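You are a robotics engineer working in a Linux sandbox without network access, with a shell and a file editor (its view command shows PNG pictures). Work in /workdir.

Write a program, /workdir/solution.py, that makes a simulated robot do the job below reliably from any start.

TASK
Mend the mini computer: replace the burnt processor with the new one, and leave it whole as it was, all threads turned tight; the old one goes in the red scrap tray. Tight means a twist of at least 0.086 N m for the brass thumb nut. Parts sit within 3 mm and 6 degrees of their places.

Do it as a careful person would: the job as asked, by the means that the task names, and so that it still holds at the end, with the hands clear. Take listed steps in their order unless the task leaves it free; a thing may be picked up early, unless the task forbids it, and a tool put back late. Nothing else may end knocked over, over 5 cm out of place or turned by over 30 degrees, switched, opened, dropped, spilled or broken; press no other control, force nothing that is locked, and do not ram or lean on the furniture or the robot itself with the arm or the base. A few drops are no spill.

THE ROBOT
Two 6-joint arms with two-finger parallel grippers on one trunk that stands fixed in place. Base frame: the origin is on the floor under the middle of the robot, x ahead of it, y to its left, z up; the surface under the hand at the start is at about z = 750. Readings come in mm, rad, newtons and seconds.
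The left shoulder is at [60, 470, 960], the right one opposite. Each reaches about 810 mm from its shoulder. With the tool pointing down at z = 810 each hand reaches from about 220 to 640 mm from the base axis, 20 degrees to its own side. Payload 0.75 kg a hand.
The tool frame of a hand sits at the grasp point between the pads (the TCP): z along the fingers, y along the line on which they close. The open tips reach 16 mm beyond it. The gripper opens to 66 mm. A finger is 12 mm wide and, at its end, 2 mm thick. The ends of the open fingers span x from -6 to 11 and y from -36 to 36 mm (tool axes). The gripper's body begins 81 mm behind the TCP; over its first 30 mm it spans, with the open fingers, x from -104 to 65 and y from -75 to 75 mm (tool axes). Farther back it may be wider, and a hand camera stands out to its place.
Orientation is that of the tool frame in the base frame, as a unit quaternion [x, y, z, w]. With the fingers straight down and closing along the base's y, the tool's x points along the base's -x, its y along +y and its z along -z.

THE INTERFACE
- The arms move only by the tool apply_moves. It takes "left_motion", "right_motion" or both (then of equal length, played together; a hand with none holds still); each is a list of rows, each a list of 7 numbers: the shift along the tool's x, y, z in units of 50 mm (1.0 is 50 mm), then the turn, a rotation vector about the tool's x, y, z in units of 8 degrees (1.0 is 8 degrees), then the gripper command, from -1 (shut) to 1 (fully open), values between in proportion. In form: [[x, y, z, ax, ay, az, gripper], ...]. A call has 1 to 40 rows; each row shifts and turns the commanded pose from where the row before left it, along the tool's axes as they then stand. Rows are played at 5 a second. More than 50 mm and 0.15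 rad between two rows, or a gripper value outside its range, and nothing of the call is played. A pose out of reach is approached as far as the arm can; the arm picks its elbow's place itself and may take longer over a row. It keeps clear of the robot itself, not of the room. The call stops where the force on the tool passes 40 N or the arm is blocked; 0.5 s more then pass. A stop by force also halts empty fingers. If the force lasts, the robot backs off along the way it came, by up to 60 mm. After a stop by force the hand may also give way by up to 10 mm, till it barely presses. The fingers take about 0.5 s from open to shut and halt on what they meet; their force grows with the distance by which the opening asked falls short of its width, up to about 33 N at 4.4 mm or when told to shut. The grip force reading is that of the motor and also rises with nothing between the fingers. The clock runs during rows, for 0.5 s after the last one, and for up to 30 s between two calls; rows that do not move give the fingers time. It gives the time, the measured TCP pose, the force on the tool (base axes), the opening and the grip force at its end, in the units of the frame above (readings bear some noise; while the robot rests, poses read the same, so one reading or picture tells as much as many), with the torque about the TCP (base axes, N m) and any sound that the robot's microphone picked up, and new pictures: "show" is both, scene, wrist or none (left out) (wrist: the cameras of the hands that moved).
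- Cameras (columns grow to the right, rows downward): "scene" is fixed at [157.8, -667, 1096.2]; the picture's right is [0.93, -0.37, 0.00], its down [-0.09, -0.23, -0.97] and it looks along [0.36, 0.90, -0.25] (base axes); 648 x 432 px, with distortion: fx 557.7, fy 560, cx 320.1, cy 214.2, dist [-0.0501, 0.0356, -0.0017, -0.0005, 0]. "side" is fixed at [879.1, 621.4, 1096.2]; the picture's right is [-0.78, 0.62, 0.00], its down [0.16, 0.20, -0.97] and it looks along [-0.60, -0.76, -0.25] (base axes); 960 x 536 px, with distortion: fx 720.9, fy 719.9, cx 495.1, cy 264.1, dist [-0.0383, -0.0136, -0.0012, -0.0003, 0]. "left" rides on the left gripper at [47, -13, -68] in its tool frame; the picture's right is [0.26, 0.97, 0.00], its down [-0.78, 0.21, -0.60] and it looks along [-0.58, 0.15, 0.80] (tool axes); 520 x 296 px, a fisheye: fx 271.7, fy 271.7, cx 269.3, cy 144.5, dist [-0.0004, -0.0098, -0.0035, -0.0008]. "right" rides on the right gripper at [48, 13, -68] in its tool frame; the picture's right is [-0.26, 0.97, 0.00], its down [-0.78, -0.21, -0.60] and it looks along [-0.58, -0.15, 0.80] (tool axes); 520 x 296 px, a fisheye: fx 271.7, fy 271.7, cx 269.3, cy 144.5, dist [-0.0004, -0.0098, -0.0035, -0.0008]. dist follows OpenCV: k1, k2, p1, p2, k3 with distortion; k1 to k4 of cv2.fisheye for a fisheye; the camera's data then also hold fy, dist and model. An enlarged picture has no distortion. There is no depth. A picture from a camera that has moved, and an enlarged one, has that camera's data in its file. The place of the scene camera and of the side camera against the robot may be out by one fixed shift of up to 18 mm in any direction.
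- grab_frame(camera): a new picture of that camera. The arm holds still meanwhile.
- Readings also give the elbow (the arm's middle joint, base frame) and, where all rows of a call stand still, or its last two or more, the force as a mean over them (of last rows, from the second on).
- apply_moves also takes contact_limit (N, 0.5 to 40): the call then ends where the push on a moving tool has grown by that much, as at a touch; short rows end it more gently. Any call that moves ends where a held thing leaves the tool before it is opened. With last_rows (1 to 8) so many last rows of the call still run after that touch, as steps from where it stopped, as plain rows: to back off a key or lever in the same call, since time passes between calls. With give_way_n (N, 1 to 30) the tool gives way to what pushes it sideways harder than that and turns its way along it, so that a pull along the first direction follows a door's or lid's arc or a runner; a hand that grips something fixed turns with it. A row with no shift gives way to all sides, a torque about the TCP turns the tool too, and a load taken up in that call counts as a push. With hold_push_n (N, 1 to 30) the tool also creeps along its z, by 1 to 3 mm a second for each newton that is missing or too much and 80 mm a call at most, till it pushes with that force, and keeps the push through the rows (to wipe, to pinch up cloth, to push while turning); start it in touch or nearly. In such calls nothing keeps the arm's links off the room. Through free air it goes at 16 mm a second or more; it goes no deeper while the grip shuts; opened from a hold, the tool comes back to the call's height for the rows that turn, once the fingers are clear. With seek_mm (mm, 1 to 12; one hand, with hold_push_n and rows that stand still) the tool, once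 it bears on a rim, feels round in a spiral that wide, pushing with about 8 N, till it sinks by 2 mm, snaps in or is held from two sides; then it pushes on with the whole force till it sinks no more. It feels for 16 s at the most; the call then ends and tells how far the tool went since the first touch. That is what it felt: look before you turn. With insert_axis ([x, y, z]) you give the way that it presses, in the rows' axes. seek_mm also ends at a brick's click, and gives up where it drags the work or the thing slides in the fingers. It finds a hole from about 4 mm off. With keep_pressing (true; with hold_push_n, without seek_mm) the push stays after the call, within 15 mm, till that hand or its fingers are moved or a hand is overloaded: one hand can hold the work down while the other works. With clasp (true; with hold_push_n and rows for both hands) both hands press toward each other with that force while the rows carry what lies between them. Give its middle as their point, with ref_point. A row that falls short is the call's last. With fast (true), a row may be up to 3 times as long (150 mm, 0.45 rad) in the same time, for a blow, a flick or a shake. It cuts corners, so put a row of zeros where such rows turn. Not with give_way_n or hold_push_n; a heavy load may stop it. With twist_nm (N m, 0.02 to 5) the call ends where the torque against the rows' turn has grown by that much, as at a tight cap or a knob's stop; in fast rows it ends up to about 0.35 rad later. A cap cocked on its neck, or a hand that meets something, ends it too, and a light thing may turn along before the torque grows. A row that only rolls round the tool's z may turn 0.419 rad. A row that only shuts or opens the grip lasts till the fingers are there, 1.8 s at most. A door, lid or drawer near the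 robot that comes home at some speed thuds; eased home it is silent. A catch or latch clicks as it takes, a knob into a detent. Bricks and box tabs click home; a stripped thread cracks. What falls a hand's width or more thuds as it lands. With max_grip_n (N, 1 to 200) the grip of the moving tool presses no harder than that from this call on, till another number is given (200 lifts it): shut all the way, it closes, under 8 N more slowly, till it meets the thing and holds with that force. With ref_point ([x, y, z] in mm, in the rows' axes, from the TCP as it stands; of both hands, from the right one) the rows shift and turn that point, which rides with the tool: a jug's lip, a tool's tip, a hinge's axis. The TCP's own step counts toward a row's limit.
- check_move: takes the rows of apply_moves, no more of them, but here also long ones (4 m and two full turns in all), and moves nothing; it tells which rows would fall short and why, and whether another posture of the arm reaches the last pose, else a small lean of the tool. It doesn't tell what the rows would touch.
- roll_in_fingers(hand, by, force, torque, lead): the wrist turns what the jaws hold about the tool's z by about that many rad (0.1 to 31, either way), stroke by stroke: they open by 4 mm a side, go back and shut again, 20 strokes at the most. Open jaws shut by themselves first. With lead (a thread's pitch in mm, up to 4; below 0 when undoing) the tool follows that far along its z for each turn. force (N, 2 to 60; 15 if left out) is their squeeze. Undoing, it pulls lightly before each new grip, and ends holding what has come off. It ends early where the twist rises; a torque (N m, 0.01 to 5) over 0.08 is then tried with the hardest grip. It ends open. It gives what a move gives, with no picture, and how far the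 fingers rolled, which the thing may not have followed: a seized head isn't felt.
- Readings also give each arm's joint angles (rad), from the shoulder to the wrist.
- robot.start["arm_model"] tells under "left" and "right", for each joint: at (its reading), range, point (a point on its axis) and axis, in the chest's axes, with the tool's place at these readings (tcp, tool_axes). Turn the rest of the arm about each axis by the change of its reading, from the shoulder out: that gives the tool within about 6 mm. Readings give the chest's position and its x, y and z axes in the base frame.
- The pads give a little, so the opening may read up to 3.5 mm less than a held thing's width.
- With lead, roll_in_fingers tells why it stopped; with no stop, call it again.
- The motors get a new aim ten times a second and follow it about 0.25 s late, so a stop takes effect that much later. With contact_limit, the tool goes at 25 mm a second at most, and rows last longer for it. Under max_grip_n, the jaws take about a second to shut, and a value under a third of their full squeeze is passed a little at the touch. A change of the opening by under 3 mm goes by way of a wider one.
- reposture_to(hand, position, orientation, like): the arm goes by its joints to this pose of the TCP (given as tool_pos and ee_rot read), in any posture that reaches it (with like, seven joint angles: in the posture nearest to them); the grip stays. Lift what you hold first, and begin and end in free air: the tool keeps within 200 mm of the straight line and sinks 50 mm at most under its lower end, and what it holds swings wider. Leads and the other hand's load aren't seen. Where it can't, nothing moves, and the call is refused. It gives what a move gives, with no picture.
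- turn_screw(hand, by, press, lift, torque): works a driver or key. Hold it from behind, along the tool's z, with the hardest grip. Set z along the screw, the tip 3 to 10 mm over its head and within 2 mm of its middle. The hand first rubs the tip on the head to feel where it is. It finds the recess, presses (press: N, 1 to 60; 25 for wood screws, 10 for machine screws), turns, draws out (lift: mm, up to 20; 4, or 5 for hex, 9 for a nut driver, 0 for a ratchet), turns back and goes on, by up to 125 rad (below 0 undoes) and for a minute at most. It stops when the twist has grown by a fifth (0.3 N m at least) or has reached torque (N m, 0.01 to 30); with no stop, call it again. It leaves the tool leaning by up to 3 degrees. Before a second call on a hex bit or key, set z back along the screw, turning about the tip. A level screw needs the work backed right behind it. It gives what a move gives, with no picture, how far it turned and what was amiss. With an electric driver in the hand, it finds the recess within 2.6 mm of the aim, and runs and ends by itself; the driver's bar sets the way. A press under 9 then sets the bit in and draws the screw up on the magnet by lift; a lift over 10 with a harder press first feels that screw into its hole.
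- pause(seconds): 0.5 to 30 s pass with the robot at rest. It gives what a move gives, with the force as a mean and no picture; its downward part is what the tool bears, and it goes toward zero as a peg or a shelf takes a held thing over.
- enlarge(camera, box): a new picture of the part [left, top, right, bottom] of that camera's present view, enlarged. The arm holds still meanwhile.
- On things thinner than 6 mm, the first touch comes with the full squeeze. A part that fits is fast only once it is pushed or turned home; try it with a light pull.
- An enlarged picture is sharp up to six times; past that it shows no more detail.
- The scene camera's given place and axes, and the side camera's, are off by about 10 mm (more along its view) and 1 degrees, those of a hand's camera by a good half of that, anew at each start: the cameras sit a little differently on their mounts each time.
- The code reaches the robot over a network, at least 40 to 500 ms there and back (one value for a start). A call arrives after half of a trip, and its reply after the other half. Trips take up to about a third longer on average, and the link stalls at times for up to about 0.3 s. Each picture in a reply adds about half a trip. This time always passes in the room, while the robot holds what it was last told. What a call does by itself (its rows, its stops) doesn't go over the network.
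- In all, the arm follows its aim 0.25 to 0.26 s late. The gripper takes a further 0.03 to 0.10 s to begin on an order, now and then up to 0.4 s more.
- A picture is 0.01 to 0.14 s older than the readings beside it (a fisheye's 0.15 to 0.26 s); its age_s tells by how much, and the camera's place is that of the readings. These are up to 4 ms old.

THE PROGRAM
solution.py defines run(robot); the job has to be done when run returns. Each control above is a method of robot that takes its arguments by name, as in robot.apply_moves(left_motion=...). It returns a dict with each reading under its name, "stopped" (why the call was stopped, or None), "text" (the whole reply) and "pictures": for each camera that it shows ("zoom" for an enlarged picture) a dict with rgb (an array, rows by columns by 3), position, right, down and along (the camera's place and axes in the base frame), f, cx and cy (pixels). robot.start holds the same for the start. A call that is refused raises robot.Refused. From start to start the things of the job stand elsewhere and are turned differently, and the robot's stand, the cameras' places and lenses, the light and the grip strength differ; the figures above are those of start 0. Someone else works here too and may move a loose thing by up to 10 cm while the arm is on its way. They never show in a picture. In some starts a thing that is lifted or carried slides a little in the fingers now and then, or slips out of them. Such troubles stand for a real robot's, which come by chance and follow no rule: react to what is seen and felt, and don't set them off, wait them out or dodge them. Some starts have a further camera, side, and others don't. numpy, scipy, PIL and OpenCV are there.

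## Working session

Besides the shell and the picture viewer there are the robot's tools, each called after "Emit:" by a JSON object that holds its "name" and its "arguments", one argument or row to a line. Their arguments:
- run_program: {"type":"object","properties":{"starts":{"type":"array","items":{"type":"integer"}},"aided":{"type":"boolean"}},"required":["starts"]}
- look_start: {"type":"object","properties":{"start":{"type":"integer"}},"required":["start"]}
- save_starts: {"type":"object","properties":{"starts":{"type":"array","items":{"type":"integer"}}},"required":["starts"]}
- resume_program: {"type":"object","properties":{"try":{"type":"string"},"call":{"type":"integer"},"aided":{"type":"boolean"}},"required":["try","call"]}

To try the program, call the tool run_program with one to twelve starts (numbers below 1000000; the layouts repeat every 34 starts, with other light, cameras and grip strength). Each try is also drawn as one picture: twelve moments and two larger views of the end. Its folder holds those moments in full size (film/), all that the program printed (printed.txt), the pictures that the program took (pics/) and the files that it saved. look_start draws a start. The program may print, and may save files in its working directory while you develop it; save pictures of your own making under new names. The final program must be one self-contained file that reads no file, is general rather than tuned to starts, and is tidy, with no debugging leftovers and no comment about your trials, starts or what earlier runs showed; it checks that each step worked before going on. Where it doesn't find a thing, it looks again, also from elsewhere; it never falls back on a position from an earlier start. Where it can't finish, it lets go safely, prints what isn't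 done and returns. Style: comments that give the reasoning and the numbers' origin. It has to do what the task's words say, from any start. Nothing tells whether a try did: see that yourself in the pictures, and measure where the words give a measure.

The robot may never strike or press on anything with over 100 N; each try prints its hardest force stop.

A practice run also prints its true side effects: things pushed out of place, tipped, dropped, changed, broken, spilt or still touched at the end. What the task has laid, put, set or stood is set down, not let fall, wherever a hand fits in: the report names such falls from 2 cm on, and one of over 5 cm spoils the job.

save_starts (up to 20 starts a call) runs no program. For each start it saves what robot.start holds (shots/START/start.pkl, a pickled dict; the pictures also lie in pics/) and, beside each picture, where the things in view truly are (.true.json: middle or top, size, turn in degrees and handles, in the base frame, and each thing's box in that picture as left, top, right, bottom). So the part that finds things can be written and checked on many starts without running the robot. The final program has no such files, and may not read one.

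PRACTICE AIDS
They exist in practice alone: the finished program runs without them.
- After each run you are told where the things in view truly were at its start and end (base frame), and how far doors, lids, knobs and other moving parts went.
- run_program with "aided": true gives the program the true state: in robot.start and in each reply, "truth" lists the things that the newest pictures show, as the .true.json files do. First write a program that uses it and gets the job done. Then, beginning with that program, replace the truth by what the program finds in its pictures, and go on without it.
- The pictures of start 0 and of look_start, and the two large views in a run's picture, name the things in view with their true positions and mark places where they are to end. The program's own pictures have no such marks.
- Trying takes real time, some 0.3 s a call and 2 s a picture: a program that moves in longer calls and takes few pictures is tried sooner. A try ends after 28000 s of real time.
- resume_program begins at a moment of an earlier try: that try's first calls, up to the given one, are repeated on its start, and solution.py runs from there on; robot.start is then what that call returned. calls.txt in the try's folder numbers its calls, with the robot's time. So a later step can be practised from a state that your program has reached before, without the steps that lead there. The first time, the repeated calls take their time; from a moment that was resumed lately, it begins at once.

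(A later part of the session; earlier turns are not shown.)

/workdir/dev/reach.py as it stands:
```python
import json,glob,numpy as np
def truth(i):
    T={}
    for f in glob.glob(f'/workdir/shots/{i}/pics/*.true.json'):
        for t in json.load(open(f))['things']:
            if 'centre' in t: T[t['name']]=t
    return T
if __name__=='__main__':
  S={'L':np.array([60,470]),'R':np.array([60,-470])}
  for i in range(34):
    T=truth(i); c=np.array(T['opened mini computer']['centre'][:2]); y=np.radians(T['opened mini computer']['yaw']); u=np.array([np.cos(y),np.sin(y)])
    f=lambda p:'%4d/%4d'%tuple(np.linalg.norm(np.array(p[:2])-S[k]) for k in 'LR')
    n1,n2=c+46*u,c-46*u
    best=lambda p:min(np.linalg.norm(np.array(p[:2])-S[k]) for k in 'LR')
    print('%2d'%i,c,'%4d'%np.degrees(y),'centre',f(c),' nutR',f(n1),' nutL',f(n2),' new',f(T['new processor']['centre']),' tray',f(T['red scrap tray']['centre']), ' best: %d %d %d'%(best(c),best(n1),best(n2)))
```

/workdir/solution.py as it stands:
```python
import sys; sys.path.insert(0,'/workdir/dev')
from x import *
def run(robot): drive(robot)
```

```bash
cd /workdir; cat dev/dry.py; cat dev/build.py; cat dev/x.py
```

```text
"""offline dry run of the planning with an ideal robot and no pictures"""
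import sys; sys.path.insert(0,'/workdir/dev')
from v import *
import v as V, time, traceback
from reach import truth
class Rb:
    start=pickle.load(open('/workdir/shots/0/start.pkl','rb')); Refused=KeyError
def follow(a,path,**k):
    a.q=a.aim=path[-1].copy(); a.far=max(getattr(a,'far',0),a.distance(a.T[:3,3])); return None
Arm.follow=follow; Arm.run=lambda a,*x,**k:None
Arm.bear_down=lambda a,g:(a.move(g),0)[1]
class Dry(Repair):
    def see(s,*a): return True
    def view(s,*a): return None
    def spot(s,*a): return True
    def behind(s,*a): return None
    def calibrate(s,arm,*a,**k):
        for d,sw,p in ((290,0,0),(230,50,10),(230,-55,-12),(180,0,-15),(170,-10,12)): s.gaze(arm,s.computer.middle,d,sw*DEG,p*DEG)
    def marked_corner(s,*a): return 0
    def unscrew(s,arm,nut): s.around_nut(arm,nut); nut.put(nut.T,arm); arm.opening=0; arm.move(raised(arm.T,24))
    def screw_down(s,arm,nut,n): nut.put(s.seat_of(nut),s.computer)
    def ease_off(s,*a): pass
    def take(s,arm,part): arm.gap=part.size[1]-.5; super().take(arm,part)
    def insert(s,arm,part):
        m=arm.move
        def mv(*a,**k): m(*a,**k); arm.clicks+=1
        arm.move=mv; super().insert(arm,part); del arm.move
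        part.put(s.seat_of(part,part.stops) if not part.round else part.T,arm)
    def slide(s,goal):
        s.left.gap=3; a=s.computer.T; super().slide(goal); b=s.computer.T
        s.notes.append('slide %d/%d'%(np.linalg.norm((b-a)[:2,3]),wrap(yaw_of(b)-yaw_of(a))/DEG))
    def homing(s,*a):
        p=super().homing(*a); s.notes.append('rest back %d'%s.astray(s.rest,*place_of(p))); return p
    def hand_over(s,*a):
        p=super().hand_over(*a); s.notes.append('over %d %d'%(s.left.distance(p[:3,3]),s.right.distance(p[:3,3]))); return p
def build(i,rng=None):
    T=truth(i); J=Dry(Rb); J.notes=[]; b=J.bench; b.note=lambda *a,**k:None
    def at(n,z=750): return flat(*T[n]['centre'][:2],z,T[n]['yaw']*DEG)
    J.computer.put(at('opened mini computer')); J.rest.put(at('chip rest')); J.tray.put(at('red scrap tray'))
    cx,cy=(713,188) if i==31 else (T['red scrap tray']['centre'][0]+198,T['red scrap tray']['centre'][1]+298)
    if 'microfibre cloth' in T: cx,cy=T['microfibre cloth']['centre'][:2]
    edge=cx-378; w=(b.x>edge)&(b.y>cy-560)&(b.y<cy+640)
    w&=~((b.x>cx-103)&(abs(b.y-cy)<155)); w&=~((b.x>cx-120)&(abs(b.y-cy-305)<160)); w&=~((b.x>cx-55)&(abs(b.y-cy+273)<88)); w&=b.x<cx
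    b.wood=w.astype(np.float32); b.edge=(edge,0)
    if rng is not None:
        t=[J.computer,J.rest,J.tray][rng.integers(3)]
        for _ in range(200):
            a=rng.uniform(0,7); P=pose(np.r_[np.cos(a),np.sin(a),0]*rng.uniform(50,100))@t.T
            if b.room([(o,10) for o in J.standing(t,J.new)])(apply(P,t.box())).min()>4: t.put(P); break
        J.notes.append('moved '+t.name[4:])
    J.ready={J.left}; J.computer.home=J.computer.T; J.rest.home=J.rest.T; J.withdraw(J.right)
    return J
def go(i,rng=None,show=False):
    J=build(i,rng); t=time.time(); res='ok'
    try:
        for k,(name,step,*a) in enumerate(J.mending()+J.tidying()):
            if k: step(*a)
            if k==1: J.notes.append('studs %d'%J.stud_reach(*J.computer.T[:2,3],yaw_of(J.computer.T))[0])
            if k==8: J.snap=picture(J)
    except Exception as e: res='FAIL %s: %s'%(name,e if isinstance(e,Trouble) else traceback.format_exc()); J.snap=picture(J)
    print(i,res,J.notes,'%.0fs'%(time.time()-t),flush=True); return J
def picture(J):
    b=J.bench; im=np.repeat((b.wood*200).astype(np.uint8)[...,None],3,2)
    for t in J.standing(): im[b.under(t,0),:2]=(255,0)
    return np.ascontiguousarray(im[::-1,::-1])
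if __name__=='__main__':
    seed=int(sys.argv[1]); I=[int(x) for x in sys.argv[2:]] or range(34)
    ims=[go(i,np.random.default_rng(seed*100+i) if seed else None).snap for i in I]
    mont(ims,'/tmp/m.png',4,1)
import glob,sys
s=''.join(open(f).read() for f in sorted(glob.glob('/workdir/src/[a-y]_*.py')))
open(sys.argv[1] if len(sys.argv)>1 else '/workdir/solution.py','w').write(s)
"""dev harness: logging wrappers round the real program"""
from v import *
import v as _v, os, json, time, functools, traceback
LOG=open('log.txt','a') if os.path.basename(os.path.dirname(os.getcwd()))=='runs' else sys.stdout
depth=[0]
def log(*a): print(' '*depth[0]+' '.join(str(x) for x in a),file=LOG,flush=True)
class Rec:
    def __init__(s,robot): s.robot=robot; s.start=robot.start; s.n=0; s.t=0; s.Refused=robot.Refused; s.truth=robot.start.get('truth'); s.pics=0
    last={}
    def watch(s):
        for t in s.truth:
            if 'centre' not in t or 'yaw' not in t or 'nut' in t['name']: continue
            c=np.array(t['centre']); o=s.last.get(t['name']); s.last[t['name']]=c
            if o is not None and np.linalg.norm(c-o)>25: log('TRUE',t['name'],o,'->',c,t['yaw'],t['tilt'])
    def __getattr__(s,name):
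        f=getattr(s.robot,name)
        def call(**k):
            r=f(**k); s.n+=1; s.t=r.get('time_s',s.t); s.pics+=name in('enlarge','grab_frame')
            if r.get('truth'): s.truth=r['truth']; s.watch()
            extra=[l[:200] for l in r['text'].split('\n') if not l.startswith(('time_s','left_','right_','stops so far','chest','left joints','right joints'))]
            if extra and name not in('enlarge','grab_frame'): log('##',s.n,name,{a:b for a,b in k.items() if 'motion' not in a},extra)
            return r
        return call
def tr(robot,*names): return [(t['name'][:9],t['centre'],t['yaw'],t['tilt']) for t in robot.truth or [] if 'yaw' in t and 'centre' in t and any(n in t['name'] for n in names)]
def brief(a):
    if isinstance(a,Thing): return a.name[4:] if a.name[0]=='t' else 'nut%d'%(a.seat[0,3]>0)
    if isinstance(a,Arm): return a.side[0].upper()
    if isinstance(a,np.ndarray) and a.shape==(4,4): return '%s@%.0f'%(a[:3,3].round(1),(yaw_of(a) if a[2,2]>0 else heading(a))/DEG)
    if isinstance(a,(View,Fit)): return type(a).__name__
    if isinstance(a,float): return '%.2f'%a
    if isinstance(a,(tuple,list)): return '('+','.join(brief(x) for x in a)+')'
    if callable(a): return getattr(a,'__name__','f')
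    return str(a)
def six(g): return '%s %s'%(g[:3].round(1),(g[3:]/DEG).round(1))
def wrapm(cls,name,make):
    for c in cls.__mro__:
        if name in c.__dict__: setattr(c,name,functools.wraps(c.__dict__[name])(make(c.__dict__[name]))); return
def traced(f):
    def g(s,*a,**k):
        log('>',s.robot.n,'t%.0f'%s.robot.t,f.__name__,*map(brief,a),*['%s=%s'%(x,brief(y)) for x,y in k.items()]); depth[0]+=1
        try: r=f(s,*a,**k)
        except Trouble as e: log('TROUBLE',e); raise
        finally: depth[0]-=1
        if r is not None: log('<',f.__name__,brief(r))
        return r
    return g
PEND=[None]; SAVE=dict(views=True,pickles=True)
def flush():
    if PEND[0]:
        n,v,items=PEND[0]; PEND[0]=None
        im=draw(v.picture,[(sh,inv(v.camera)@T) for sh,T in items],[(a,inv(v.camera)@b) for a,b,_ in v.hiders])
        cv2.putText(im,str(n),(3,15),0,.5,(0,255,255)); cv2.imwrite('%03d_v.jpg'%n,im[...,::-1],[cv2.IMWRITE_JPEG_QUALITY,88])
def state_of(J): 
    c=copy.copy(J); c.robot=None; return c
def dump(J,f,extra):
    r=J.robot; J.robot=J.left.robot=J.right.robot=None
    keep=[(a,a.reply,a.lens.maps) for a in(J.left,J.right)]
    for a,_,_ in keep: a.reply={k:x for k,x in a.reply.items() if k not in('pictures','truth','arm_model')}; a.lens.maps={}
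    try: pickle.dump((r.n,J,extra),open(f,'wb'))
    finally:
        J.robot=J.left.robot=J.right.robot=r
        for a,x,m in keep: a.reply=x
def viewing(f):
    def g(s,arm,*a,**k):
        flush(); v=f(s,arm,*a,**k); PEND[0]=(s.robot.n,v,[]); s.robot.seen=v
        if SAVE['pickles']:
            p=v.picture; pickle.dump(dict(jpg=cv2.imencode('.png',p.rgb)[1],lens={k:getattr(p,k) for k in('f','centre','model','dist','cast')},camera=v.camera,tool=arm.T,gap=arm.gap,side=arm.side,q=arm.q,
              things=[(t.local,s.things.index(t.carrier) if isinstance(t.carrier,Thing) else t.carrier and t.carrier.side) for t in s.things],truth=s.robot.truth,bench=s.bench.height),open('%03d_v.pkl'%s.robot.n,'wb'))
        return v
    return g
def fitting(f):
    def g(s,view,thing,T,shift,angle,but=()):
        t=time.process_time(); r=f(s,view,thing,T,shift,angle,but); more=''
        if isinstance(thing.carrier,Arm): more='hand '+six(gap_between(inv(pointing_down((0,0,0))),inv(thing.carrier.T)@r.T))
        if isinstance(thing,Part) and s.computer.known and np.linalg.norm((inv(s.computer.T@thing.seat)@r.T)[:3,3])<40:
            D=inv(s.computer.T@thing.seat)@r.T; more+=' SEAT %s tilt %.1f yaw %.1f'%(D[:3,3].round(1),tilt_of(D)/DEG,0 if thing.round else yaw_of(D)/DEG)
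        if thing is s.computer: more='at '+brief(r.T)
        log(s.robot.n,'fit',brief(thing),'%.2f/%d'%(r.score,r.count),'' if r.good else 'BAD',six(gap_between(T,r.T)),more,'%.1fs'%(time.process_time()-t))
        if PEND[0] and PEND[0][1].picture is view.picture: PEND[0][2].append((s.whole(thing,but),r.T))
        return r
    return g
def moving(f):
    def g(a,*goals,**k):
        try: return f(a,*goals,**k)
        finally:
            r=a.reply; e=a.T[:3,3]-goals[-1][:3,3]
            log(a.robot.n,'move',brief(goals[-1]),'err',e.round(1),(turn_of(a.T[:3,:3]@goals[-1][:3,:3].T)/DEG).round(1),'F',r[a.side+'_force'],*(['gap',a.gap] if a.opening==0 else []))
    return g
def gripping(f):
    def g(a,o):
        z=a.T[:3,3]; f(a,o); log(a.robot.n,'grip',o,'->',a.gap,a.reply[a.side+'_grasp_force'],'moved',(a.T[:3,3]-z).round(1))
    return g
def rolling(f):
    def g(a,*x,**k):
        r=f(a,*x,**k); log(a.robot.n,'roll',*map(brief,x),k,'-> %.3f'%a.rolled,a.reply[a.side+'_torque'],'gap',a.gap); return r
    return g
def calibrating(f):
    def g(s,arm,*a,**k):
        try: return f(s,arm,*a,**k)
        finally: log('offsets',arm.offsets/DEG,brief(s.computer.T))
    return g
def searching(f):
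    def g(*a,**k):
        t=time.process_time(); r=f(*a,**k); log('search',[(brief(T),round(x,2)) for T,x in r],'%.1fs'%(time.process_time()-t)); return r
    return g
def locating(f):
    def g(views,shape,*a,**k):
        r=f(views,shape,*a,**k)
        if 'finger' in shape.tags: log('fingers %.2f'%r.score,six(gap_between(np.eye(4),r.T)))
        return r
    return g
def keeping(f):
    def g(s,*a,**k):
        dump(s,'job_%03d.pkl'%s.robot.n,None); return f(s,*a,**k)
    return g
def instrument():
    top=_v.__dict__.get('Repair',Looking)
    wrapm(top,'view',viewing); wrapm(top,'overview',viewing); wrapm(top,'fit',fitting); wrapm(top,'calibrate',calibrating)
    wrapm(Arm,'move',moving); wrapm(Arm,'grip',gripping); wrapm(Arm,'roll',rolling)
    _v.search=searching(_v.search); _v.locate=locating(_v.locate)
    for n in 'learn_eye calibrate hunt find survey withdraw take set_down let_go insert unscrew screw_down park seek examine any_grip slide scrap recover attempt parking work_place hand_over marked_corner refind homing'.split(): wrapm(top,n,traced)
    wrapm(top,'attempt',keeping); _v.print=lambda *a:log('PRINT',*a)
def job(robot,f):
    robot.n,s,_=pickle.load(open(f,'rb')); s.robot=s.left.robot=s.right.robot=robot
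    for a in(s.left,s.right): a.take(robot.start)
    return s
def reload(f,J=None):
    """a saved view, with the beliefs at its time"""
    d=pickle.load(open(f,'rb')); L=d['lens']
    p=Picture(dict(rgb=cv2.imdecode(d['jpg'],1),f=L['f'][0],fy=L['f'][1],cx=L['centre'][0],cy=L['centre'][1],model=L['model'],dist=L['dist'],right=[1,0,0],down=[0,1,0],along=[0,0,1],position=[0,0,0]),L['cast'])
    class Rb: start=pickle.load(open('/workdir/shots/0/start.pkl','rb')); n=0; t=0
    J=J or _v.__dict__.get('Repair',Looking)(Rb); J.bench.height=d['bench']
    class A(Arm):
        def __init__(s): s.side=d['side']
        T=d['tool']
    hand=A()
    for t,(local,c) in zip(J.things,d['things']): t.local=local; t.carrier=J.things[c] if isinstance(c,int) else c and hand
    return J,View(p,d['camera'],[(fingers(d['gap']),d['tool'],1.0)]),d
def bench_map(J,scale=2):
    b=J.bench; im=np.repeat((b.wood*200).astype(np.uint8)[...,None],3,2); im[b.from_edge(np.stack([b.x,b.y],-1))<0,2]=255
    for t in J.standing(): im[b.under(t,0),:2]=(255,0)
    return cv2.resize(im[::-1,::-1],None,fx=scale,fy=scale,interpolation=cv2.INTER_NEAREST)
def loud(f):
    def g(*a,**k):
        try: return f(*a,**k)
        except Trouble: raise
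        except Exception: log(traceback.format_exc()); raise
    g.__name__=f.__name__
    return g
def drive(robot,first=0,last=99,pkl=None,before=None):
    instrument(); robot=Rec(robot); J=job(robot,pkl) if pkl else Repair(robot); t0=time.time(); robot.t=robot.start['time_s']
    Repair.recover=loud(Repair.recover); k=name=None
    try:
        if before: before(J)
        for k,(name,step,*a) in list(enumerate(J.mending()+J.tidying()))[first:last]:
            log('=== step',k,name,'call',robot.n,'t',robot.t)
            if not J.attempt(loud(step),*a): print('FAILED',k,name); break
            if k==0: cv2.imwrite('map.png',bench_map(J)[...,::-1])
        else:
            if last==99: J.attempt(J.stand_clear,tries=3)
            dump(J,'job_%03d.pkl'%robot.n,None); print('done')
    except Exception: print('step',k,name,traceback.format_exc().split('\n')[-2]); log(traceback.format_exc())
    flush(); print('sim',robot.t,'pics',robot.pics,'real %.0f cpu %.0f'%(time.time()-t0,time.process_time()),'MB',__import__('resource').getrusage(0).ru_maxrss//1024)
    return J
```

```bash
cd /workdir; cat src/d_arm.py src/e_things.py
```

```text
# ----------------------------------------------------------------------------
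# The arms
# ----------------------------------------------------------------------------

FULL_OPENING = 66.0
MOVING_JOINTS = [0, 1, 3, 4, 5, 6]      # the third of the seven readings belongs to no joint
STRAIGHT_ELBOW = 0.2                    # the elbow's reading with the arm stretched out


class Trouble(Exception):
    """A step didn't work out."""


class Lost(Trouble):
    """A thing has been sought everywhere."""


class TooFar(Trouble):
    """A grip would be free, but the arm doesn't reach it."""

    def __init__(self, message, tool):
        super().__init__(message)
        self.tool = tool


def pointing_down(position, yaw=0.0, pitch=0.0):
    """A tool pose with the fingers down. The camera looks toward the bearing yaw, with pitch more steeply."""
    return pose(position, turn((0, 0, yaw)) @ np.diag([-1.0, 1.0, -1.0]) @ turn((0, pitch, 0)))


def heading(T):
    """The bearing that the camera of a tool at T looks toward."""
    return float(np.arctan2(-T[0, 1], T[1, 1]))


def between(A, B, share):
    """The pose on the straight way from A to B."""
    return pose(A[:3, 3] + share * (B[:3, 3] - A[:3, 3]), A[:3, :3] @ turn(share * turn_of(inv(A) @ B)))


def raised(T, height):
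    return pose((0, 0, height)) @ T


def backed(T, distance):
    """The tool drawn back along its fingers."""
    return T @ pose((0, 0, -distance))


class Chain:
    """The joints of one arm, from robot.start["arm_model"]."""

    def __init__(self, model, chest):
        self.zero = np.array(model["at"])[MOVING_JOINTS]
        self.limits = np.array(model["range"])[MOVING_JOINTS]
        self.points = np.array(model["point"])[MOVING_JOINTS] + chest
        self.axes = unit(np.array(model["axis"])[MOVING_JOINTS])
        self.tool = pose(np.array(model["tcp"]) + chest, turn(turn_of(np.array(model["tool_axes"]).T)))
        self.shoulder = self.points[1]
        self.waist_sense = np.sign(self.axes[0, 2])
        self.roll_sense = np.sign(self.axes[5] @ self.tool[:3, 2])      # 1 if the last joint turns as a screw goes in

    def displace(self, M):
        self.points, self.axes, self.tool = apply(M, self.points), self.axes @ M[:3, :3].T, M @ self.tool
        self.shoulder = self.points[1]

    def forward(self, q):
        """The tool's pose, and its rates (shift, turn; base axes) with each joint."""
        M, axes, points = np.eye(4), [], []
        for axis, point, R in zip(self.axes, self.points, turn(self.axes * (q - self.zero)[:, None])):
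            axes.append(M[:3, :3] @ axis)
            points.append(apply(M, point))
            M = M @ pose(point - R @ point, R)
        T = M @ self.tool
        return T, np.vstack([np.cross(axes, T[:3, 3] - np.array(points)).T, np.transpose(axes)])

    def solve(self, T, q):
        """The joint angles near q that give the tool pose T, or None."""
        weight = np.array([1, 1, 1, 200, 200, 200.0])
        q = np.array(q, float)
        for _ in range(60):
            now, J = self.forward(q)
            error = np.r_[T[:3, 3] - now[:3, 3], turn_of(T[:3, :3] @ now[:3, :3].T)] * weight
            if np.linalg.norm(error) < 0.01:
                return q
            J = J * weight[:, None]
            step = np.linalg.solve(J.T @ J + 4 * np.eye(6), J.T @ error)
            q += step * min(1, 0.3 / np.abs(step).max())
            q[2] = max(q[2], STRAIGHT_ELBOW + 0.02)
        return None


class Arm:
    """One arm, moved in true poses: the joints' zero errors and their friction are allowed for here.

    A joint comes to rest short of its aim by sag + band when it went up, by sag - band when it went down.
    Both are learnt from the readings as the arm moves, and added to the rows.
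    """

    def __init__(self, robot, side):
        self.robot, self.side = robot, side
        start = robot.start
        self.chain = Chain(start["arm_model"][side], np.array(start["chest position"]))
        self.offsets = np.zeros(6)
        self.opening = FULL_OPENING
        self.clicks = 0         # how often a catch has been heard to take
        self.take(start)
        self.aim, self.heading = self.q.copy(), np.zeros(6)
        self.adrift = False     # whether a stop has come since the lags were last learnt
        self.lag = np.c_[np.zeros(6), np.array([3, 12, 4, 4, 4, 3]) * 1e-3]
        self.lag_covariance = np.array([np.diag([s, b]) ** 2 for s, b in zip((2, 8, 5, 4, 4, 4), (1, 5, 2, 1, 1, 1))]) * 1e-6
        self.lens = Picture(start["pictures"][side])
        self.eye = inv(self.read_pose) @ self.lens.told_pose        # the camera in the tool frame
        self.cast = np.zeros(2)

    def take(self, reply):
        """Keeps the readings of a reply."""
        side = self.side
        self.reply = reply
        self.read_pose = pose(reply[side + "_tool_pos"], Rotation.from_quat(reply[side + "_ee_rot"]).as_matrix())
        self.q = np.array(reply[side + "_joint angles"])[MOVING_JOINTS]
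        self.gap = reply[side + "_finger_gap"]
        return reply

    @property
    def T(self):
        return self.chain.forward(self.q + self.offsets)[0]

    @property
    def camera(self):
        return self.T @ self.eye

    def bearing(self, point):
        return float(np.arctan2(*(point[:2] - self.chain.shoulder[:2])[::-1]))

    def distance(self, points):
        return np.linalg.norm(np.asarray(points)[..., :2] - self.chain.shoulder[:2], axis=-1)

    def leaning(self, T, lean):
        """T tipped about its origin, its top toward the shoulder."""
        bearing = self.bearing(T[:3, 3])
        return pose(T[:3, 3], turn(lean * np.array([np.sin(bearing), -np.cos(bearing), 0])) @ T[:3, :3])

    def swung(self, T, angle):
        """T turned about the waist's axis."""
        return flat(*self.chain.shoulder, angle) @ pose(-self.chain.shoulder) @ T

    def twist(self, T):
        """How far the wrist is rolled from its middle with the tool at T."""
        return wrap(heading(T) - self.bearing(T[:3, 3]))

    def joints_for(self, T, near=None):
        """The readings at which the tool is truly at T, or None where the arm can't get there with room to spare."""
        if near is None:
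            waist, roll = self.chain.waist_sense * self.bearing(T[:3, 3]), -self.chain.roll_sense * self.twist(T)
            near = np.array([waist, 0.3, 1.3, 0, 1.3, roll])        # elbow up, hand down
        q = self.chain.solve(T, near + self.offsets)
        if q is None:
            return None
        q = q - self.offsets
        inside = np.all((q > self.chain.limits[:, 0] + 0.04) & (q < self.chain.limits[:, 1] - 0.04))
        return q if inside and q[2] > STRAIGHT_ELBOW + 0.12 and q[4] > 0.08 else None

    def reaches(self, T, lift, spare=0):
        """Whether the tool gets to T and to lift above it, give or take spare. A straight wrist can't be steered."""
        outward = np.r_[spare * unit(T[:2, 3] - self.chain.shoulder[:2]), 0]
        postures = (self.joints_for(pose(shift) @ T) for shift in (outward + (0, 0, lift), outward, -outward)[:3 if spare else 2])
        return all(q is not None and q[4] > 0.22 and abs(q[3]) < 1.8 for q in postures)

    def line(self, goals, speed):
        """Joint readings, one set a row, along straight lines through the goals; speed in mm a second."""
        poses = [self.T, *goals]
        steps = np.array([gap_between(A, B) for A, B in zip(poses, poses[1:])])
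        rows = np.maximum(np.linalg.norm(steps[:, :3], axis=1) / (speed / 5), np.linalg.norm(steps[:, 3:], axis=1) / 0.12)
        ends = np.r_[0, np.cumsum(rows + 1e-6)]
        path = [self.q]
        for place in np.interp(np.linspace(0, ends[-1], int(ends[-1]) + 2)[1:], ends, np.arange(len(poses))):
            k = min(int(place), len(goals) - 1)
            T = between(poses[k], poses[k + 1], place - k)
            path.append(self.joints_for(T, path[-1]))
            if path[-1] is None:
                raise Trouble(f"the {self.side} arm can't reach {T[:3, 3].round()}")
        return path[1:]

    def follow(self, path, rest=1, touching=False, **options):
        """Plays a path of joint readings. Returns why the arm was stopped, or None."""
        aims, place, heading = [self.aim], self.q.copy(), self.heading.copy()
        moved = np.zeros(6, bool)
        for q in path:
            going = np.abs(q - place) > 0.0007          # half a step of the joints' encoders
            fresh = np.where(going, np.sign(q - place), heading)
            lag = self.lag[:, 0] + self.lag[:, 1] * fresh
            if np.any((fresh != heading)[:3]) and len(path) > 1 and len(aims) == 1:
                aims.append(np.where(fresh != heading, place + lag, aims[-1]))      # take up the slack first
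            heading, moved, place = fresh, moved | going, np.where(going, q, place)
            aims.append(np.where(going, q + lag, aims[-1]))
        before, self.aim, self.heading = self.q, aims[-1], heading
        stopped = self.play([self.chain.forward(aim)[0] for aim in aims], rest, **options)
        if not stopped and not touching:
            self.learn(moved, np.abs(self.q - before))
        return stopped

    def play(self, poses, rest, **options):
        rows = []
        for A, B in zip(poses, poses[1:]):
            step = gap_between(A, B)
            count = int(np.ceil(max(np.linalg.norm(step[:3]) / 48, np.linalg.norm(step[3:]) / 0.145, 1e-6)))
            for k in range(count):
                rows.append(self.row(gap_between(between(A, B, k / count), between(A, B, (k + 1) / count))))
        rows += [self.row()] * rest
        for first in range(0, len(rows), 40):
            stopped = self.run(rows[first:first + 40], **options)
            if stopped:
                return stopped
        return None

    def row(self, step=np.zeros(6)):
        return [float(x) for x in (*step[:3] / 50, *step[3:] / (8 * DEG), 2 * self.opening / FULL_OPENING - 1)]

    def learn(self, moved, travel):
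        """A Kalman step for the sag and the band of each joint that moved."""
        for j in range(6):
            P = self.lag_covariance[j]
            P += np.diag([0.0007 ** 2 + (0.02 * travel[1:3].sum() * (j in (1, 2))) ** 2, (0.003 * travel[j]) ** 2])
            if moved[j]:
                h = np.array([1, self.heading[j]])
                gain = P @ h / (h @ P @ h + 0.002 ** 2)
                self.lag[j] += gain * (self.aim[j] - self.q[j] - h @ self.lag[j])
                P -= np.outer(gain, h @ P)
        self.lag[:, 1] = np.clip(self.lag[:, 1], 0.001, 0.03)
        self.adrift = False

    def lose_aim(self):
        """A stop sets the aim to about where the arm stands; what is left over shows as a new sag."""
        self.aim, self.heading, self.adrift = self.q.copy(), np.zeros(6), True
        self.lag_covariance[:, 0, 0] += 0.006 ** 2

    def move(self, *goals, speed=150, **options):
        self.insist(self.follow(self.line(goals, speed), **options))

    def settle(self, goal, beside, above, tries=7, touching=False):
        """Friction leaves the tool a millimetre or two off, differently each time: moves until the readings are near."""
        more = np.zeros(3)
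        for _ in range(tries):
            lag = self.lag.copy()
            self.move(pose(more) @ goal, speed=50, touching=touching)
            off = self.T[:3, 3] - goal[:3, 3]
            if np.linalg.norm(off) > 13:        # more than friction accounts for, so nothing is learnt from it
                self.lag, self.adrift = lag, True
                raise Trouble(f"something is in the way of the {self.side} hand")
            if np.hypot(*off[:2]) < beside and abs(off[2]) < above:
                return True
            if touching:        # the lags aren't learnt then, so a lasting error is made up for here
                more = np.clip(more - 0.3 * off, -3, 3)
        return False

    def bear_down(self, goal):
        """Lowers the tool past the goal until something holds it up. Returns how far above the goal that is."""
        stiffness = (600 / self.distance(goal[:3, 3])) ** 2         # N/mm; the shoulder gives most
        for depth in (2.5, 5, 8, 11):
            stopped = self.follow(self.line([raised(goal, -depth)], 25), touching=True)
            height = self.T[2, 3] - goal[2, 3]
            push = height + depth
            if stopped or push * stiffness > 12 or push > 1.5 and (height < 0.8 or depth > 3):
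                break
        return height

    def relax(self):
        """Takes the aim back to where the arm stands, so that it pushes on nothing."""
        aims = self.aim, self.q + self.lag[:, 0]
        self.aim, self.heading = aims[1], np.zeros(6)
        self.insist(self.play([self.chain.forward(aim)[0] for aim in aims], 1))

    def insist(self, stopped):
        if stopped:
            raise Trouble(f"the {self.side} arm was stopped: {stopped}")

    def run(self, rows, **options):
        reply = self.take(self.robot.apply_moves(**{self.side + "_motion": rows}, **options))
        self.clicks += any("heard" in line and ("snap" in line or "click" in line) for line in reply["text"].splitlines())
        stopped = reply["stopped"] or ("out of reach" if "out of reach" in reply["text"] else None)
        if stopped:
            self.lose_aim()
        return stopped

    def grip(self, opening):
        self.opening = float(np.clip(opening, 0, FULL_OPENING))
        self.run([self.row()])

    def roll(self, angle, rate=0.41, **options):
        """Turns the last joint alone to this angle (growing as a screw goes in), at most by rate a row."""
        angle -= self.chain.roll_sense * self.aim[5]
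        count = int(np.ceil(abs(angle) / rate))
        self.aim[5] += self.chain.roll_sense * angle
        return self.run([self.row(np.r_[0, 0, 0, 0, 0, angle / count]) for _ in range(count)] + [self.row()], **options)

    @property
    def rolled(self):
        return self.chain.roll_sense * self.q[5]


# ----------------------------------------------------------------------------
# The things of the job, and where they are believed to be
# ----------------------------------------------------------------------------

class Thing:
    """A thing lies on its own, or rides on a carrier: the computer or a hand."""

    def __init__(self, name, shape, size, period, alike=None):
        self.name, self.shape, self.size = name, shape, np.array(size, float)
        self.period = period            # its outline is the same when turned by this
        self.alike = alike              # a turn that only a close look tells apart
        self.carrier = self.local = None
        self.doubt = 0.0                # how far from there it may have been moved
        self.home = None                # where it stood at first

    @property
    def known(self):
        return self.local is not None and (not isinstance(self.carrier, Thing) or self.carrier.known)

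    @property
    def T(self):
        return self.local if self.carrier is None else self.carrier.T @ self.local

    @property
    def middle(self):
        return apply(self.T, (0, 0, self.size[2] / 2))

    def put(self, T, carrier=None):
        self.carrier, self.local = carrier, T if carrier is None else inv(carrier.T) @ T
        self.doubt = 0.0

    def box(self):
        """Points on the bottom and the top of the box round it."""
        points = patch(0, 0, *self.size[:2], 15)
        return np.vstack([np.c_[points, np.full(len(points), z)] for z in (0, self.size[2])])


class Part(Thing):
    """A part of the computer. It is gripped across its y.

    seat: its place in the computer.        grip: where the middle of the fingertips goes (x, z).
    catch: the height over the seat at which it first meets its pins or guides.
    play: how far to the side it may then be.       stops: the height down to which it slides.
    """

    def __init__(self, name, shape, size, period, seat, grip, opening, catch, play, stops=0.0):
        super().__init__(name, shape, size, period)
        self.seat, self.grip, self.opening = flat(*seat), grip, opening
        self.catch, self.play, self.stops = catch, play, stops
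        self.fast = False       # whether it has been put in and pressed or turned home
        self.span = size[1]     # its width between the fingers
        self.escapes = 0        # how often it has rolled out of the fingers
        self.failed = []        # tool poses from which it couldn't be taken
        # Where its faces can be pinched: x, z and its thickness there.
        self.faces = [(x, size[2] / 2, size[2]) for x in ([0] if self.round else np.array([-0.2, 0.2]) * min(size[0], 100))]

    @property
    def round(self):
        return self.period < 0.5

    @property
    def small(self):
        return self.size[0] < 50

    def fits(self, gap):
        """Whether the fingers' opening tells that they hold it; their pads give by up to 3.5 mm."""
        return max(self.span - 3.6, 0.6) < gap < self.span + 1.2

    def holds(self):
        """All ways to grip it: a frame that the pads close on along its y, the width, depths for the fingertips, a cost."""
        length, width, height = self.size
        band = (height - self.grip[1]) / 2
        offsets = np.array([0] if self.round else [0, -0.2, 0.2, -0.35, 0.35]) * min(length, 100)
        for yaw in np.arange(0, 6.28, self.period):
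            for x in offsets:
                yield flat(0, 0, height - band, yaw) @ pose((x, 0, 0)), width, (band, 0.3 * band), abs(x) / 15
        # Standing on edge, it can be pinched by its faces.
        for yaw, (x, z, thickness), side in itertools.product(np.arange(0, 6.28, 7 if self.round else self.period), self.faces, (-1, 1)):
            frame = flat(0, 0, z, yaw) @ pose((x, max(width / 2 - 9, 0), 0), turn((side * np.pi / 2, 0, 0)))
            yield frame, thickness, (4, 1), 4 + abs(x) / 30

    def other_ways(self, T, count=6):
        """Poses with the same middle as T that are easily taken for it; a nut's axis points in count directions."""
        if self.round:
            turns = [turn((0, 0, 2.4 * k)) @ turn((0, np.arccos(z), 0)) for k, z in enumerate(np.linspace(1, -1, count))]
        else:
            lying = turn((0, 0, np.arctan2(T[1, 0], T[0, 0])))
            turns = [R @ turn(quarter * np.pi / 2) for R in (T[:3, :3], lying) for quarter in np.diag([1, 0, 1])]
        middle = np.array([0, 0, self.size[2] / 2])
        return [pose(apply(T, middle) - R @ middle, R) for R in turns]


class Bench:
    """A map of where the bare wood of the bench has been seen."""

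    PITCH = 4.0

    def __init__(self):
        self.height = 750.0         # as the task gives it; the calibration refines it
        self.x, self.y = np.meshgrid(np.arange(160, 720, self.PITCH), np.arange(-400, 800, self.PITCH), indexing="ij")
        self.wood = np.zeros(self.x.shape, np.float32)
        self.edge = (0.0, 0.0)      # its near edge: x at y = 0, and the slope

    def note(self, view, anew=False):
        """One view of bare wood is proof, unless things may have been moved since (anew)."""
        seen = view.plan(view.picture.tint("wood"), self.x, self.y, self.height)
        seen[np.hypot(self.x - view.camera[0, 3], self.y - view.camera[1, 3]) > 400] = np.nan
        self.wood = np.where(np.isnan(seen), self.wood, seen) if anew else np.fmax(self.wood, seen)

    def under(self, thing, margin):
        local = apply(inv(level(thing.T)), np.stack([self.x, self.y, 0 * self.x], -1))
        return np.all(np.abs(local[..., :2]) < thing.size[:2] / 2 + margin, -1)

    def find_edge(self):
        """A wooden stool may stand before the bench: all that is nearer than its straight edge is ruled out."""
        wood = ndimage.uniform_filter(self.wood, 5) > 0.5
        columns = wood.any(0)
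        x, y = self.x[wood.argmax(0), 0][columns], self.y[0, columns]
        slopes = np.linspace(-0.3, 0.3, 61)
        offsets = x - slopes[:, None] * y
        votes = (np.abs(offsets[:, :, None] - offsets[:, None]) < 5).sum(2)
        slope, column = np.unravel_index(votes.argmax(), votes.shape)
        self.edge = (offsets[slope, column], slopes[slope])

    def from_edge(self, points):
        return points[..., 0] - self.edge[0] - self.edge[1] * points[..., 1]

    def room(self, obstacles):
        """A function that tells how far points are inside the bare bench (below 0: outside). Obstacles: (thing, margin)."""
        free = (ndimage.uniform_filter(self.wood, 3) > 0.5) & (self.from_edge(np.stack([self.x, self.y], -1)) > 0)
        for thing, margin in obstacles:
            free &= ~self.under(thing, margin)
        free = np.pad(free, 1)
        room = (ndimage.distance_transform_edt(free) - ndimage.distance_transform_edt(~free)) * self.PITCH

        def room_at(points):
            cells = np.round((points[..., :2] - (self.x[0, 0], self.y[0, 0])) / self.PITCH).astype(int) + 1
            return room[tuple(np.moveaxis(np.clip(cells, 0, np.array(room.shape) - 1), -1, 0))]

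        return room_at


def stacked(layers):
    return np.vstack([np.c_[points, np.full(len(points), z)] for points, z in layers])


# The undersides of the hand's camera and of the gripper's body, in the tool frame.
BODY = stacked([(patch(50, 0, 40, 70, 18), -55), (patch(-20, 0, 170, 150, 22), -81)])


def hand_points(opening):
    """Points on the hand, with the space between the fingers counted in."""
    return np.vstack([BODY, stacked((patch(TIP_X - 0.085 * back, 0, 10 + 0.56 * back, opening + 4 + 0.9 * back, 25), TIP - back)
                                    for back in (0, 12, 25, 50, 75))])


def finger_points(opening):
    """Points on each finger, close enough together that no post or wall slips between them."""
    return stacked((border(10 + 0.56 * back, 1.9 + 0.34 * back, 3 + back / 10)
                    + (TIP_X - 0.085 * back, side * (opening / 2 + 0.9 + 0.27 * back)), TIP - back)
                   for back in (0, 3, 7, 12, 18, 25, 33, 42, 52, 64) for side in (-1, 1))


class Scene:
    """The arms and the things, and the ways that lead over them."""

    def __init__(self, robot):
        self.robot, self.bench = robot, Bench()
        self.left, self.right = Arm(robot, "left"), Arm(robot, "right")
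        self.computer = Thing("the computer", computer(), (*CASE, PIN_TOP), np.pi, np.pi)
        self.tray = Thing("the scrap tray", tray(), TRAY, np.pi, np.pi / 2)
        self.bracket = Part("the fan bracket", bracket(), (162, 57, 14), np.pi, (0, 0, 57), (5, 6), 66, 6, 1.3)
        self.bracket.faces += [(x, 13, 2) for x in (-62, -40, 40, 62)]      # the bare plate beside the fan
        # A nut is gripped on the wrist's axis, and it rests on its thread until it is turned.
        self.nuts = [Part("a thumb nut", nut(), (17.5, 17.5, 11.6), 10 * DEG, (x, 0, 53), (-TIP_X + 0.5, 4.5), 28, 12.5, 1.0, 4.2)
                     for x in (-STUD_X, STUD_X)]
        # The bar is gripped off its middle, so that the camera sees both of its holes.
        self.bar = Part("the clamp bar", bar(), (108, 11.9, 6), np.pi, (0, 0, 47), (-10, 2), 26, 18.5, 1.1)
        self.sink = Part("the heat sink", sink(), (56, 56.1, 22), np.pi, (0, 0, 25), (0, 9), 66, 7, 1.8)
        self.old, self.new = (Part(f"the {which} processor", chip(which == "burnt"), (37.4, 37.4, 4.4), np.pi / 2, (0, 0, 21), (0, 0), 48, 2.5, 1.0)
                              for which in ("burnt", "new"))
        self.rest = Part("the chip rest", rest(), (60, 60, REST_HEIGHT + 4.4), np.pi / 2, (0, 0, 0), (0, 0), 66, 0, 0)
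        for part in (self.bracket, *self.nuts, self.bar, self.sink, self.old):
            part.carrier, part.local = self.computer, part.seat
        self.new.carrier, self.new.local = self.rest, flat(0, 0, REST_HEIGHT)
        self.things = [self.computer, self.bracket, *self.nuts, self.bar, self.sink, self.old, self.new, self.rest, self.tray]

    def load(self, arm):
        return next((thing for thing in self.things if thing.carrier is arm), None)

    def standing(self, *but):
        return [thing for thing in self.things if thing.known and thing.carrier is None and thing not in but]

    def others(self, *but):
        """All known things but these and what rides on them."""
        return [thing for thing in self.things if thing.known and not any(one and one in (thing, thing.carrier) for one in but)]

    def seat_of(self, part, height=0.0):
        return self.computer.T @ raised(part.seat, height)

    def misfit(self, part):
        """How far the part lies beside its seat (at its worst corner), how high above it, and how tilted."""
        T = inv(self.seat_of(part)) @ part.T
        points = np.array([(0, 0, part.size[2] / 2)]) if part.round else np.c_[rectangle(0, 0, *part.size[:2] * 0.85), np.zeros(4)]
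        return np.linalg.norm((apply(T, points) - points)[:, :2], axis=1).max(), T[2, 3], tilt_of(T)

    def sits(self, part):
        """Whether a part is in its seat. A nut counts from where it rests on its thread; beside its stud it would be 7 mm off."""
        if part.carrier is not self.computer:
            return False
        beside, height, tilt = self.misfit(part)
        if part.round:
            return beside < 4.5 and height < part.stops + 2.5 and tilt < 45 * DEG
        return beside < 2.4 and height < 1.6 and tilt < 4 * DEG

    def stands(self, part):
        """Whether a part is upright on the bench, or on the chip rest."""
        upright = tilt_of(part.T) < (10 if part.round else 5) * DEG
        return upright and (part.carrier is self.rest or part.carrier is None and part.T[2, 3] < self.bench.height + 14)

    def headroom(self, arm, T, floor, margin=15, gap=12, but=()):
        """How far the tool must rise from T for the hand and its load to pass gap above all within margin of them."""
        load = self.load(arm)
        points = hand_points(load.opening if load else arm.opening)
        if load:
            points = np.vstack([points, apply(load.local, load.box())])
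        points = apply(T, points)
        rise = self.bench.height + floor - points[:, 2].min()
        for thing in self.others(load, *but):
            frame = inv(level(thing.T))
            local, own = apply(frame, points), apply(frame @ thing.T, thing.box())
            sizes = [np.r_[2 * np.abs(own[:, :2]).max(0), own[:, 2].max()]]
            # The computer is high only along its middle.
            for size in ((*CASE, 32), (162, 57, PIN_TOP)) if thing is self.computer else sizes:
                over = np.all(np.abs(local[:, :2]) < np.array(size[:2]) / 2 + margin + thing.doubt, 1)
                if over.any():
                    rise = max(rise, size[2] + gap - local[over, 2].min())
        return rise

    def clearance(self, points, but):
        """For each set of points: how near it comes to the bench or to any thing but one."""
        distances = [thing.shape.distance(apply(inv(thing.T), points)) for thing in self.others(but)]
        return np.min([points[..., 2] - self.bench.height, *distances], 0).min(-1)

    def body_is_free(self, T, room):
        """Whether the hand's body stays off the bench, and comes low only where that is bare. room: see Bench.room."""
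        points = apply(T, BODY)
        heights = points[:, 2] - self.bench.height
        return heights.min() > 5 and np.all(room(points[heights < 35]) > -10)

    def travel(self, arm, goal, speed=190):
        """Up, over and down to the goal, swinging round the shoulder. A load is carried low, so that it can't fall far."""
        if arm.adrift:      # a stop may leave the aim a centimetre off: a short move in free air tells
            with contextlib.suppress(Trouble):
                arm.move(backed(arm.T, 12), speed=60)
        end = arm.joints_for(goal)
        if end is None:
            raise Trouble(f"the {arm.side} arm can't reach {goal[:3, 3].round()}")
        start, distance = arm.T, np.linalg.norm(goal[:2, 3] - arm.T[:2, 3])
        count = int(max(distance / 15, np.abs(end - arm.q).max() / 0.1)) + 2
        poses = [arm.chain.forward(q + arm.offsets)[0] for q in np.linspace(arm.q, end, count)]
        for T, share in zip(poses, np.linspace(0, 1, count)):
            T[2, 3] = min(start[2, 3] + share * (goal[2, 3] - start[2, 3]), T[2, 3])
            floor = 22 if self.load(arm) else min(40 + 0.7 * distance * min(share, 1 - share), PIN_TOP + 15)
            T[2, 3] += max(0, self.headroom(arm, T, floor))
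        heights = np.array([T[2, 3] for T in poses])
        apart = np.abs(np.arange(count) - np.arange(count)[:, None]) * max(distance / count, 5)
        for T, height in zip(poses, (heights - 0.7 * apart).max(1)):
            T[2, 3] = height
            inward = 8 * unit(arm.chain.shoulder[:2] - T[:2, 3])
            while arm.distance(T[:3, 3]) > 450 and arm.joints_for(raised(T, 3)) is None:
                T[:2, 3] += inward      # higher up the arm doesn't reach as far
        arm.move(*poses, goal, speed=speed)

    def withdraw(self, arm):
        """Up and to its own side, out of the other arm's way."""
        self.travel(arm, pointing_down((340, 0.9 * arm.chain.shoulder[1], self.bench.height + 270)), 260)
```

```bash
cd /workdir; cat src/g_planning.py
```

```text
# ----------------------------------------------------------------------------
# Choosing places
# ----------------------------------------------------------------------------

REACH = 585.0       # from the shoulder, fingers straight down and high enough to carry a part over the posts
MOST_PITCH = 40 * DEG       # with the fingertips on the bench, the gripper's body then just clears it


def tipped(lean):
    """A tool that stands on its fingertips at the origin, leaning so that they point away from the robot."""
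    return pointing_down((0, 0, 0), 0, -lean) @ pose((-TIP_X, 0, -TIP))


def placed(points, x, y, yaw):
    """The points of a thing (n by 2) for each of many poses."""
    c, s = np.cos(yaw)[:, None], np.sin(yaw)[:, None]
    return np.stack([x[:, None] + c * points[:, 0] - s * points[:, 1], y[:, None] + s * points[:, 0] + c * points[:, 1]], -1)


class Planning(Looking):
    def stud_reach(self, x, y, yaw):
        studs = placed(np.array([(-STUD_X, 0), (STUD_X, 0)]), *np.atleast_1d(x, y, yaw))
        return self.left.distance(studs).max(1)

    def slide_goal(self, cost, margin, but=(), creep=0.0):
        """The pose that the computer can be slid to in a straight line, at the least cost(x, y, yaw) and margin clear of all.

        From there it is to have room for creeping that far toward the shoulder.
        """
        room = self.bench.room([(thing, 14 if thing is self.rest else 0) for thing in self.standing(self.computer, *but)])
        start = np.array(place_of(self.computer.T))
        shifts = np.arange(-240, 241, 6.0)
        steps = np.stack(np.meshgrid(shifts, shifts, np.arange(-90, 91, 6) * DEG), -1).reshape(-1, 3)
        costs = cost(*(start + steps).T)
        cheap = np.argsort(costs)[:20000]
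        steps, costs, outline = steps[cheap], costs[cheap], border(*CASE, 17)
        now, blocked = room(placed(outline, *start[:, None])), False
        for share in np.arange(1, 8) / 7:
            points = placed(outline, *(start + share * steps).T)
            # A side that is too near to something already need only come no nearer.
            costs += 0.6 * np.maximum(np.minimum(now, margin) - room(points), 0).max(1) ** 2
            blocked |= np.any(room(points) < np.minimum(now - 4, 0), 1)
        points += creep * unit(self.left.chain.shoulder[:2] - start[:2])
        best = np.argmin(costs + 0.15 * np.maximum(margin - room(points).min(1), 0) ** 2)
        if blocked[best]:
            return self.computer.T
        x, y, yaw = start + steps[best]
        return flat(x, y, self.bench.height, yaw)

    def work_place(self, but=(), tool=None):
        """Nuts can be turned only with the fingers straight down. Each stroke draws the computer nearer, 25 mm in all.

        A tool pose that goes with the computer is to come within reach too. The wrist is 200 mm behind the TCP.
        """
        def cost(x, y, yaw):
            short = np.maximum(self.left.distance(placed(points, x, y, yaw)).max(1) - (REACH - 20), 0)
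            return np.hypot(x - x0, y - y0) + 70 * np.abs(yaw - yaw0) + 4 * short

        x0, y0, yaw0 = place_of(self.computer.T)
        points = np.array([(-STUD_X, 0), (STUD_X, 0)])
        if tool is not None:
            points = np.vstack([points, (inv(self.computer.T) @ backed(tool, 270))[:2, 3]])
        return self.slide_goal(cost, 14, but, 25)

    def footing(self, part):
        """The level frame, in the tool's, on which the held part will stand: as upright as the hand's body lets it be."""
        box, up = apply(part.local, part.box()), part.local[:3, 2]
        axis, askew = unit(np.cross((0, 0, -1), up)), np.arccos(np.clip(-up[2], -1, 1))
        for lean in np.minimum(askew, np.arange(66, -1, -3) * DEG):
            R = turn((lean - askew) * axis) @ part.local[:3, :3]
            if (BODY @ R)[:, 2].min() > (box @ R)[:, 2].min() + 7:
                break
        return pose(R @ (*(box @ R)[:, :2].mean(0), (box @ R)[:, 2].min()), R)

    def bare_places(self, arm, part, twists, cost):
        """Level poses for the held part with bare bench round it and the fingers, the cheapest by cost(places) first."""
        room = self.bench.room([(thing, 18 if thing is self.computer else 8) for thing in self.standing(part)])
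        places = patch(456, 228, 352, 1056, 8)
        costs = cost(places) + np.maximum(80 - self.bench.from_edge(places), 0)     # near the edge, what falls may be lost
        fine = np.isfinite(costs) & (room(places) > 0)
        (x, y), costs = np.repeat(places[fine], len(twists), 0).T, np.repeat(costs[fine], len(twists))
        twist = np.tile(twists, fine.sum())
        yaw = np.arctan2(y - arm.chain.shoulder[1], x - arm.chain.shoulder[0]) + twist - heading(inv(self.footing(part)))
        clearance = room(placed(patch(0, 0, max(part.size[0], 26), part.opening + 10, 14), x, y, yaw)).min(1)
        for k in np.argsort(costs + 25 * np.abs(twist) - 3 * np.minimum(clearance, 22)):
            if clearance[k] >= 6:
                yield flat(x[k], y[k], self.bench.height, yaw[k])

    def holding(self, arm, part, place, spare=0):
        """The tool pose that sets the held part on the place.

        Beyond REACH the burnt processor may be tipped onto its near edge: at 25 degrees its middle is 8 mm up.
        """
        upright = place @ inv(self.footing(part))
        for lean in np.arange(0, 26 if part is self.old else 1, 5) * DEG:
            T = arm.leaning(upright, lean)
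            box = apply(T @ part.local, part.box())
            T[:3, 3] += place[:3, 3] - (*box[:, :2].mean(0), box[:, 2].min())
            if arm.reaches(T, 45, spare) and arm.reaches(backed(T, 35), 0, spare):
                return T
        raise Trouble(f"the {arm.side} arm can't reach the place for {part.name}")

    def first_fit(self, arm, part, places):
        room = self.bench.room([])
        for place, _ in zip(places, range(3000)):
            with contextlib.suppress(Trouble):
                T = self.holding(arm, part, place, 8)
                if self.body_is_free(T, room) and self.headroom(arm, T, -99, margin=5, gap=4) <= 0:
                    return place
        raise Trouble(f"there is no room to set {part.name} down")

    def parking(self, arm, part, goal=None):
        """A place near the computer, but off its way to the goal, and off the ways back to where things stood."""
        ways = [(self.computer, self.computer.home if goal is None else goal, 120)]
        if part is not self.rest:
            ways.append((self.rest, self.rest.home, 45))

        def cost(places):
            apart = [np.linalg.norm(places[:, None] - np.linspace(thing.T[:2, 3], end[:2, 3], 5), axis=-1).min(1) - size
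                     for thing, end, size in ways]
            reach = arm.distance(places)
            fine = (reach > 280) & (reach < REACH - 25) & (np.min(apart, 0) > part.size[0] / 2)
            return np.where(fine, apart[0] + 0.3 * reach, np.inf)

        return self.first_fit(arm, part, self.bare_places(arm, part, np.arange(-80, 81, 20) * DEG, cost))

    def homing(self, arm, part):
        """The bare place next to where the part stood, turned as it was."""
        twist = arm.twist(level(part.home) @ inv(self.footing(part)))
        places = self.bare_places(arm, part, [twist], lambda places: 5 * np.linalg.norm(places - part.home[:2, 3], axis=1))
        return self.first_fit(arm, part, places)

    def hand_over(self, arm, part):
        """A place that both arms reach with as little lean as can be."""
        def cost(places):
            reach = np.maximum(self.left.distance(places), self.right.distance(places))
            return np.where(reach < REACH + 90, 2 * np.maximum(reach, REACH - 20), np.inf)

        return self.first_fit(arm, part, self.bare_places(arm, part, np.arange(-30, 31, 15) * DEG, cost))

    def grip_among(self, arm, thing, grips, places, lift=30, spare=0):
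        """Of the grips (lists for ever more lean), the one with the least twist that has reach and room at all places."""
        def works(grip):
            return (all(arm.reaches(T @ grip, lift, spare) for T in places)
                    and self.headroom(arm, thing.T @ grip, -99, 1, 1, but=(thing, thing.carrier, self.rest)) <= 0)

        for choice in grips:
            good = list(filter(works, choice))
            if good:
                return min(good, key=lambda grip: max(abs(arm.twist(T @ grip)) for T in places))
        return None

    def any_grip(self, arm, part):
        """For a part that lies anyhow: the grip, opening and span that best avoid all else and let it be set upright."""
        choices = []
        for frame, span, depths, cost in part.holds():
            frame = part.T @ frame
            across = frame[:3, 1]
            if abs(across[2]) > 0.8 or span < part.size[1] and frame[2, 3] < part.middle[2] - 3:
                continue
            down = unit(across * across[2] - (0, 0, 1))
            for pitch, depth in itertools.product(np.linspace(-1, 1, 7) * MOST_PITCH, depths):
                R = np.c_[np.cross(across, down), across, down] @ turn((0, pitch, 0))
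                # Pitched, a fingertip reaches down with one of its corners, 4 mm off its middle.
                T = pose(frame[:3, 3] + depth * down, R) @ pose((4 * pitch / MOST_PITCH - TIP_X, 0, -TIP))
                askew = np.arccos(np.clip(-R[:, 2] @ part.T[:3, 2], -1, 1))
                more = 12 * max(askew - MOST_PITCH, 0) + 2 * askew + abs(pitch) + 2 * abs(across[2]) + 0.3 * abs(arm.twist(T))
                if askew > np.pi / 2:       # held by its upper end, it leaves the hand more room to turn it over
                    more += 0.4 * R[:, 2] @ (frame[:3, 3] - part.middle)
                more += 6 * sum(np.trace(R.T @ other[:3, :3]) > 2.85 for other in part.failed)
                choices += [(cost + more - depth / 4 - spare / 8, T, min(span + spare, FULL_OPENING), span) for spare in (10, 5)]
        costs, tools, openings, spans = (np.array(column) for column in zip(*choices))
        for opening in set(openings):
            # The fingertips may just touch what lies under them.
            points = np.array([apply(backed(T, 2), finger_points(opening)) for T in tools[openings == opening]])
            clearance = self.clearance(points, part)
            costs[openings == opening] += np.where(clearance > -2, 2 * np.maximum(2 - clearance, 0) ** 2, np.inf)
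        if part.small:      # it is drawn out along the fingers, and mustn't hook under anything
            outline = apply(part.T, thinned(part.shape.points, 50))
            for k in np.flatnonzero(np.isfinite(costs)):
                way = outline - np.arange(8, 46, 5)[:, None, None] * tools[k, :3, 2]
                costs[k] += 6 * min(self.clearance(way, part).min() + 0.5, 0) ** 2
        room, free = self.bench.room([]), []
        for k in np.argsort(costs)[:np.isfinite(costs).sum()]:
            T = tools[k]
            way = np.vstack([apply(raised(backed(T, 50), height), finger_points(openings[k])) for height in (0, 12, 24)])
            if self.body_is_free(T, room) and self.clearance(apply(T, BODY), part) > 5 and self.clearance(way, part) > 1:
                if arm.reaches(T, 40, 10) and arm.reaches(backed(T, 55), 10, 10):
                    return inv(part.T) @ T, openings[k], spans[k]
                free.append(T)
        if free:
            raise TooFar(f"the {arm.side} hand doesn't reach {part.name}", min(free[:30], key=lambda T: T[2, 2]))
        raise Trouble(f"the {arm.side} hand can't get at {part.name}")
```

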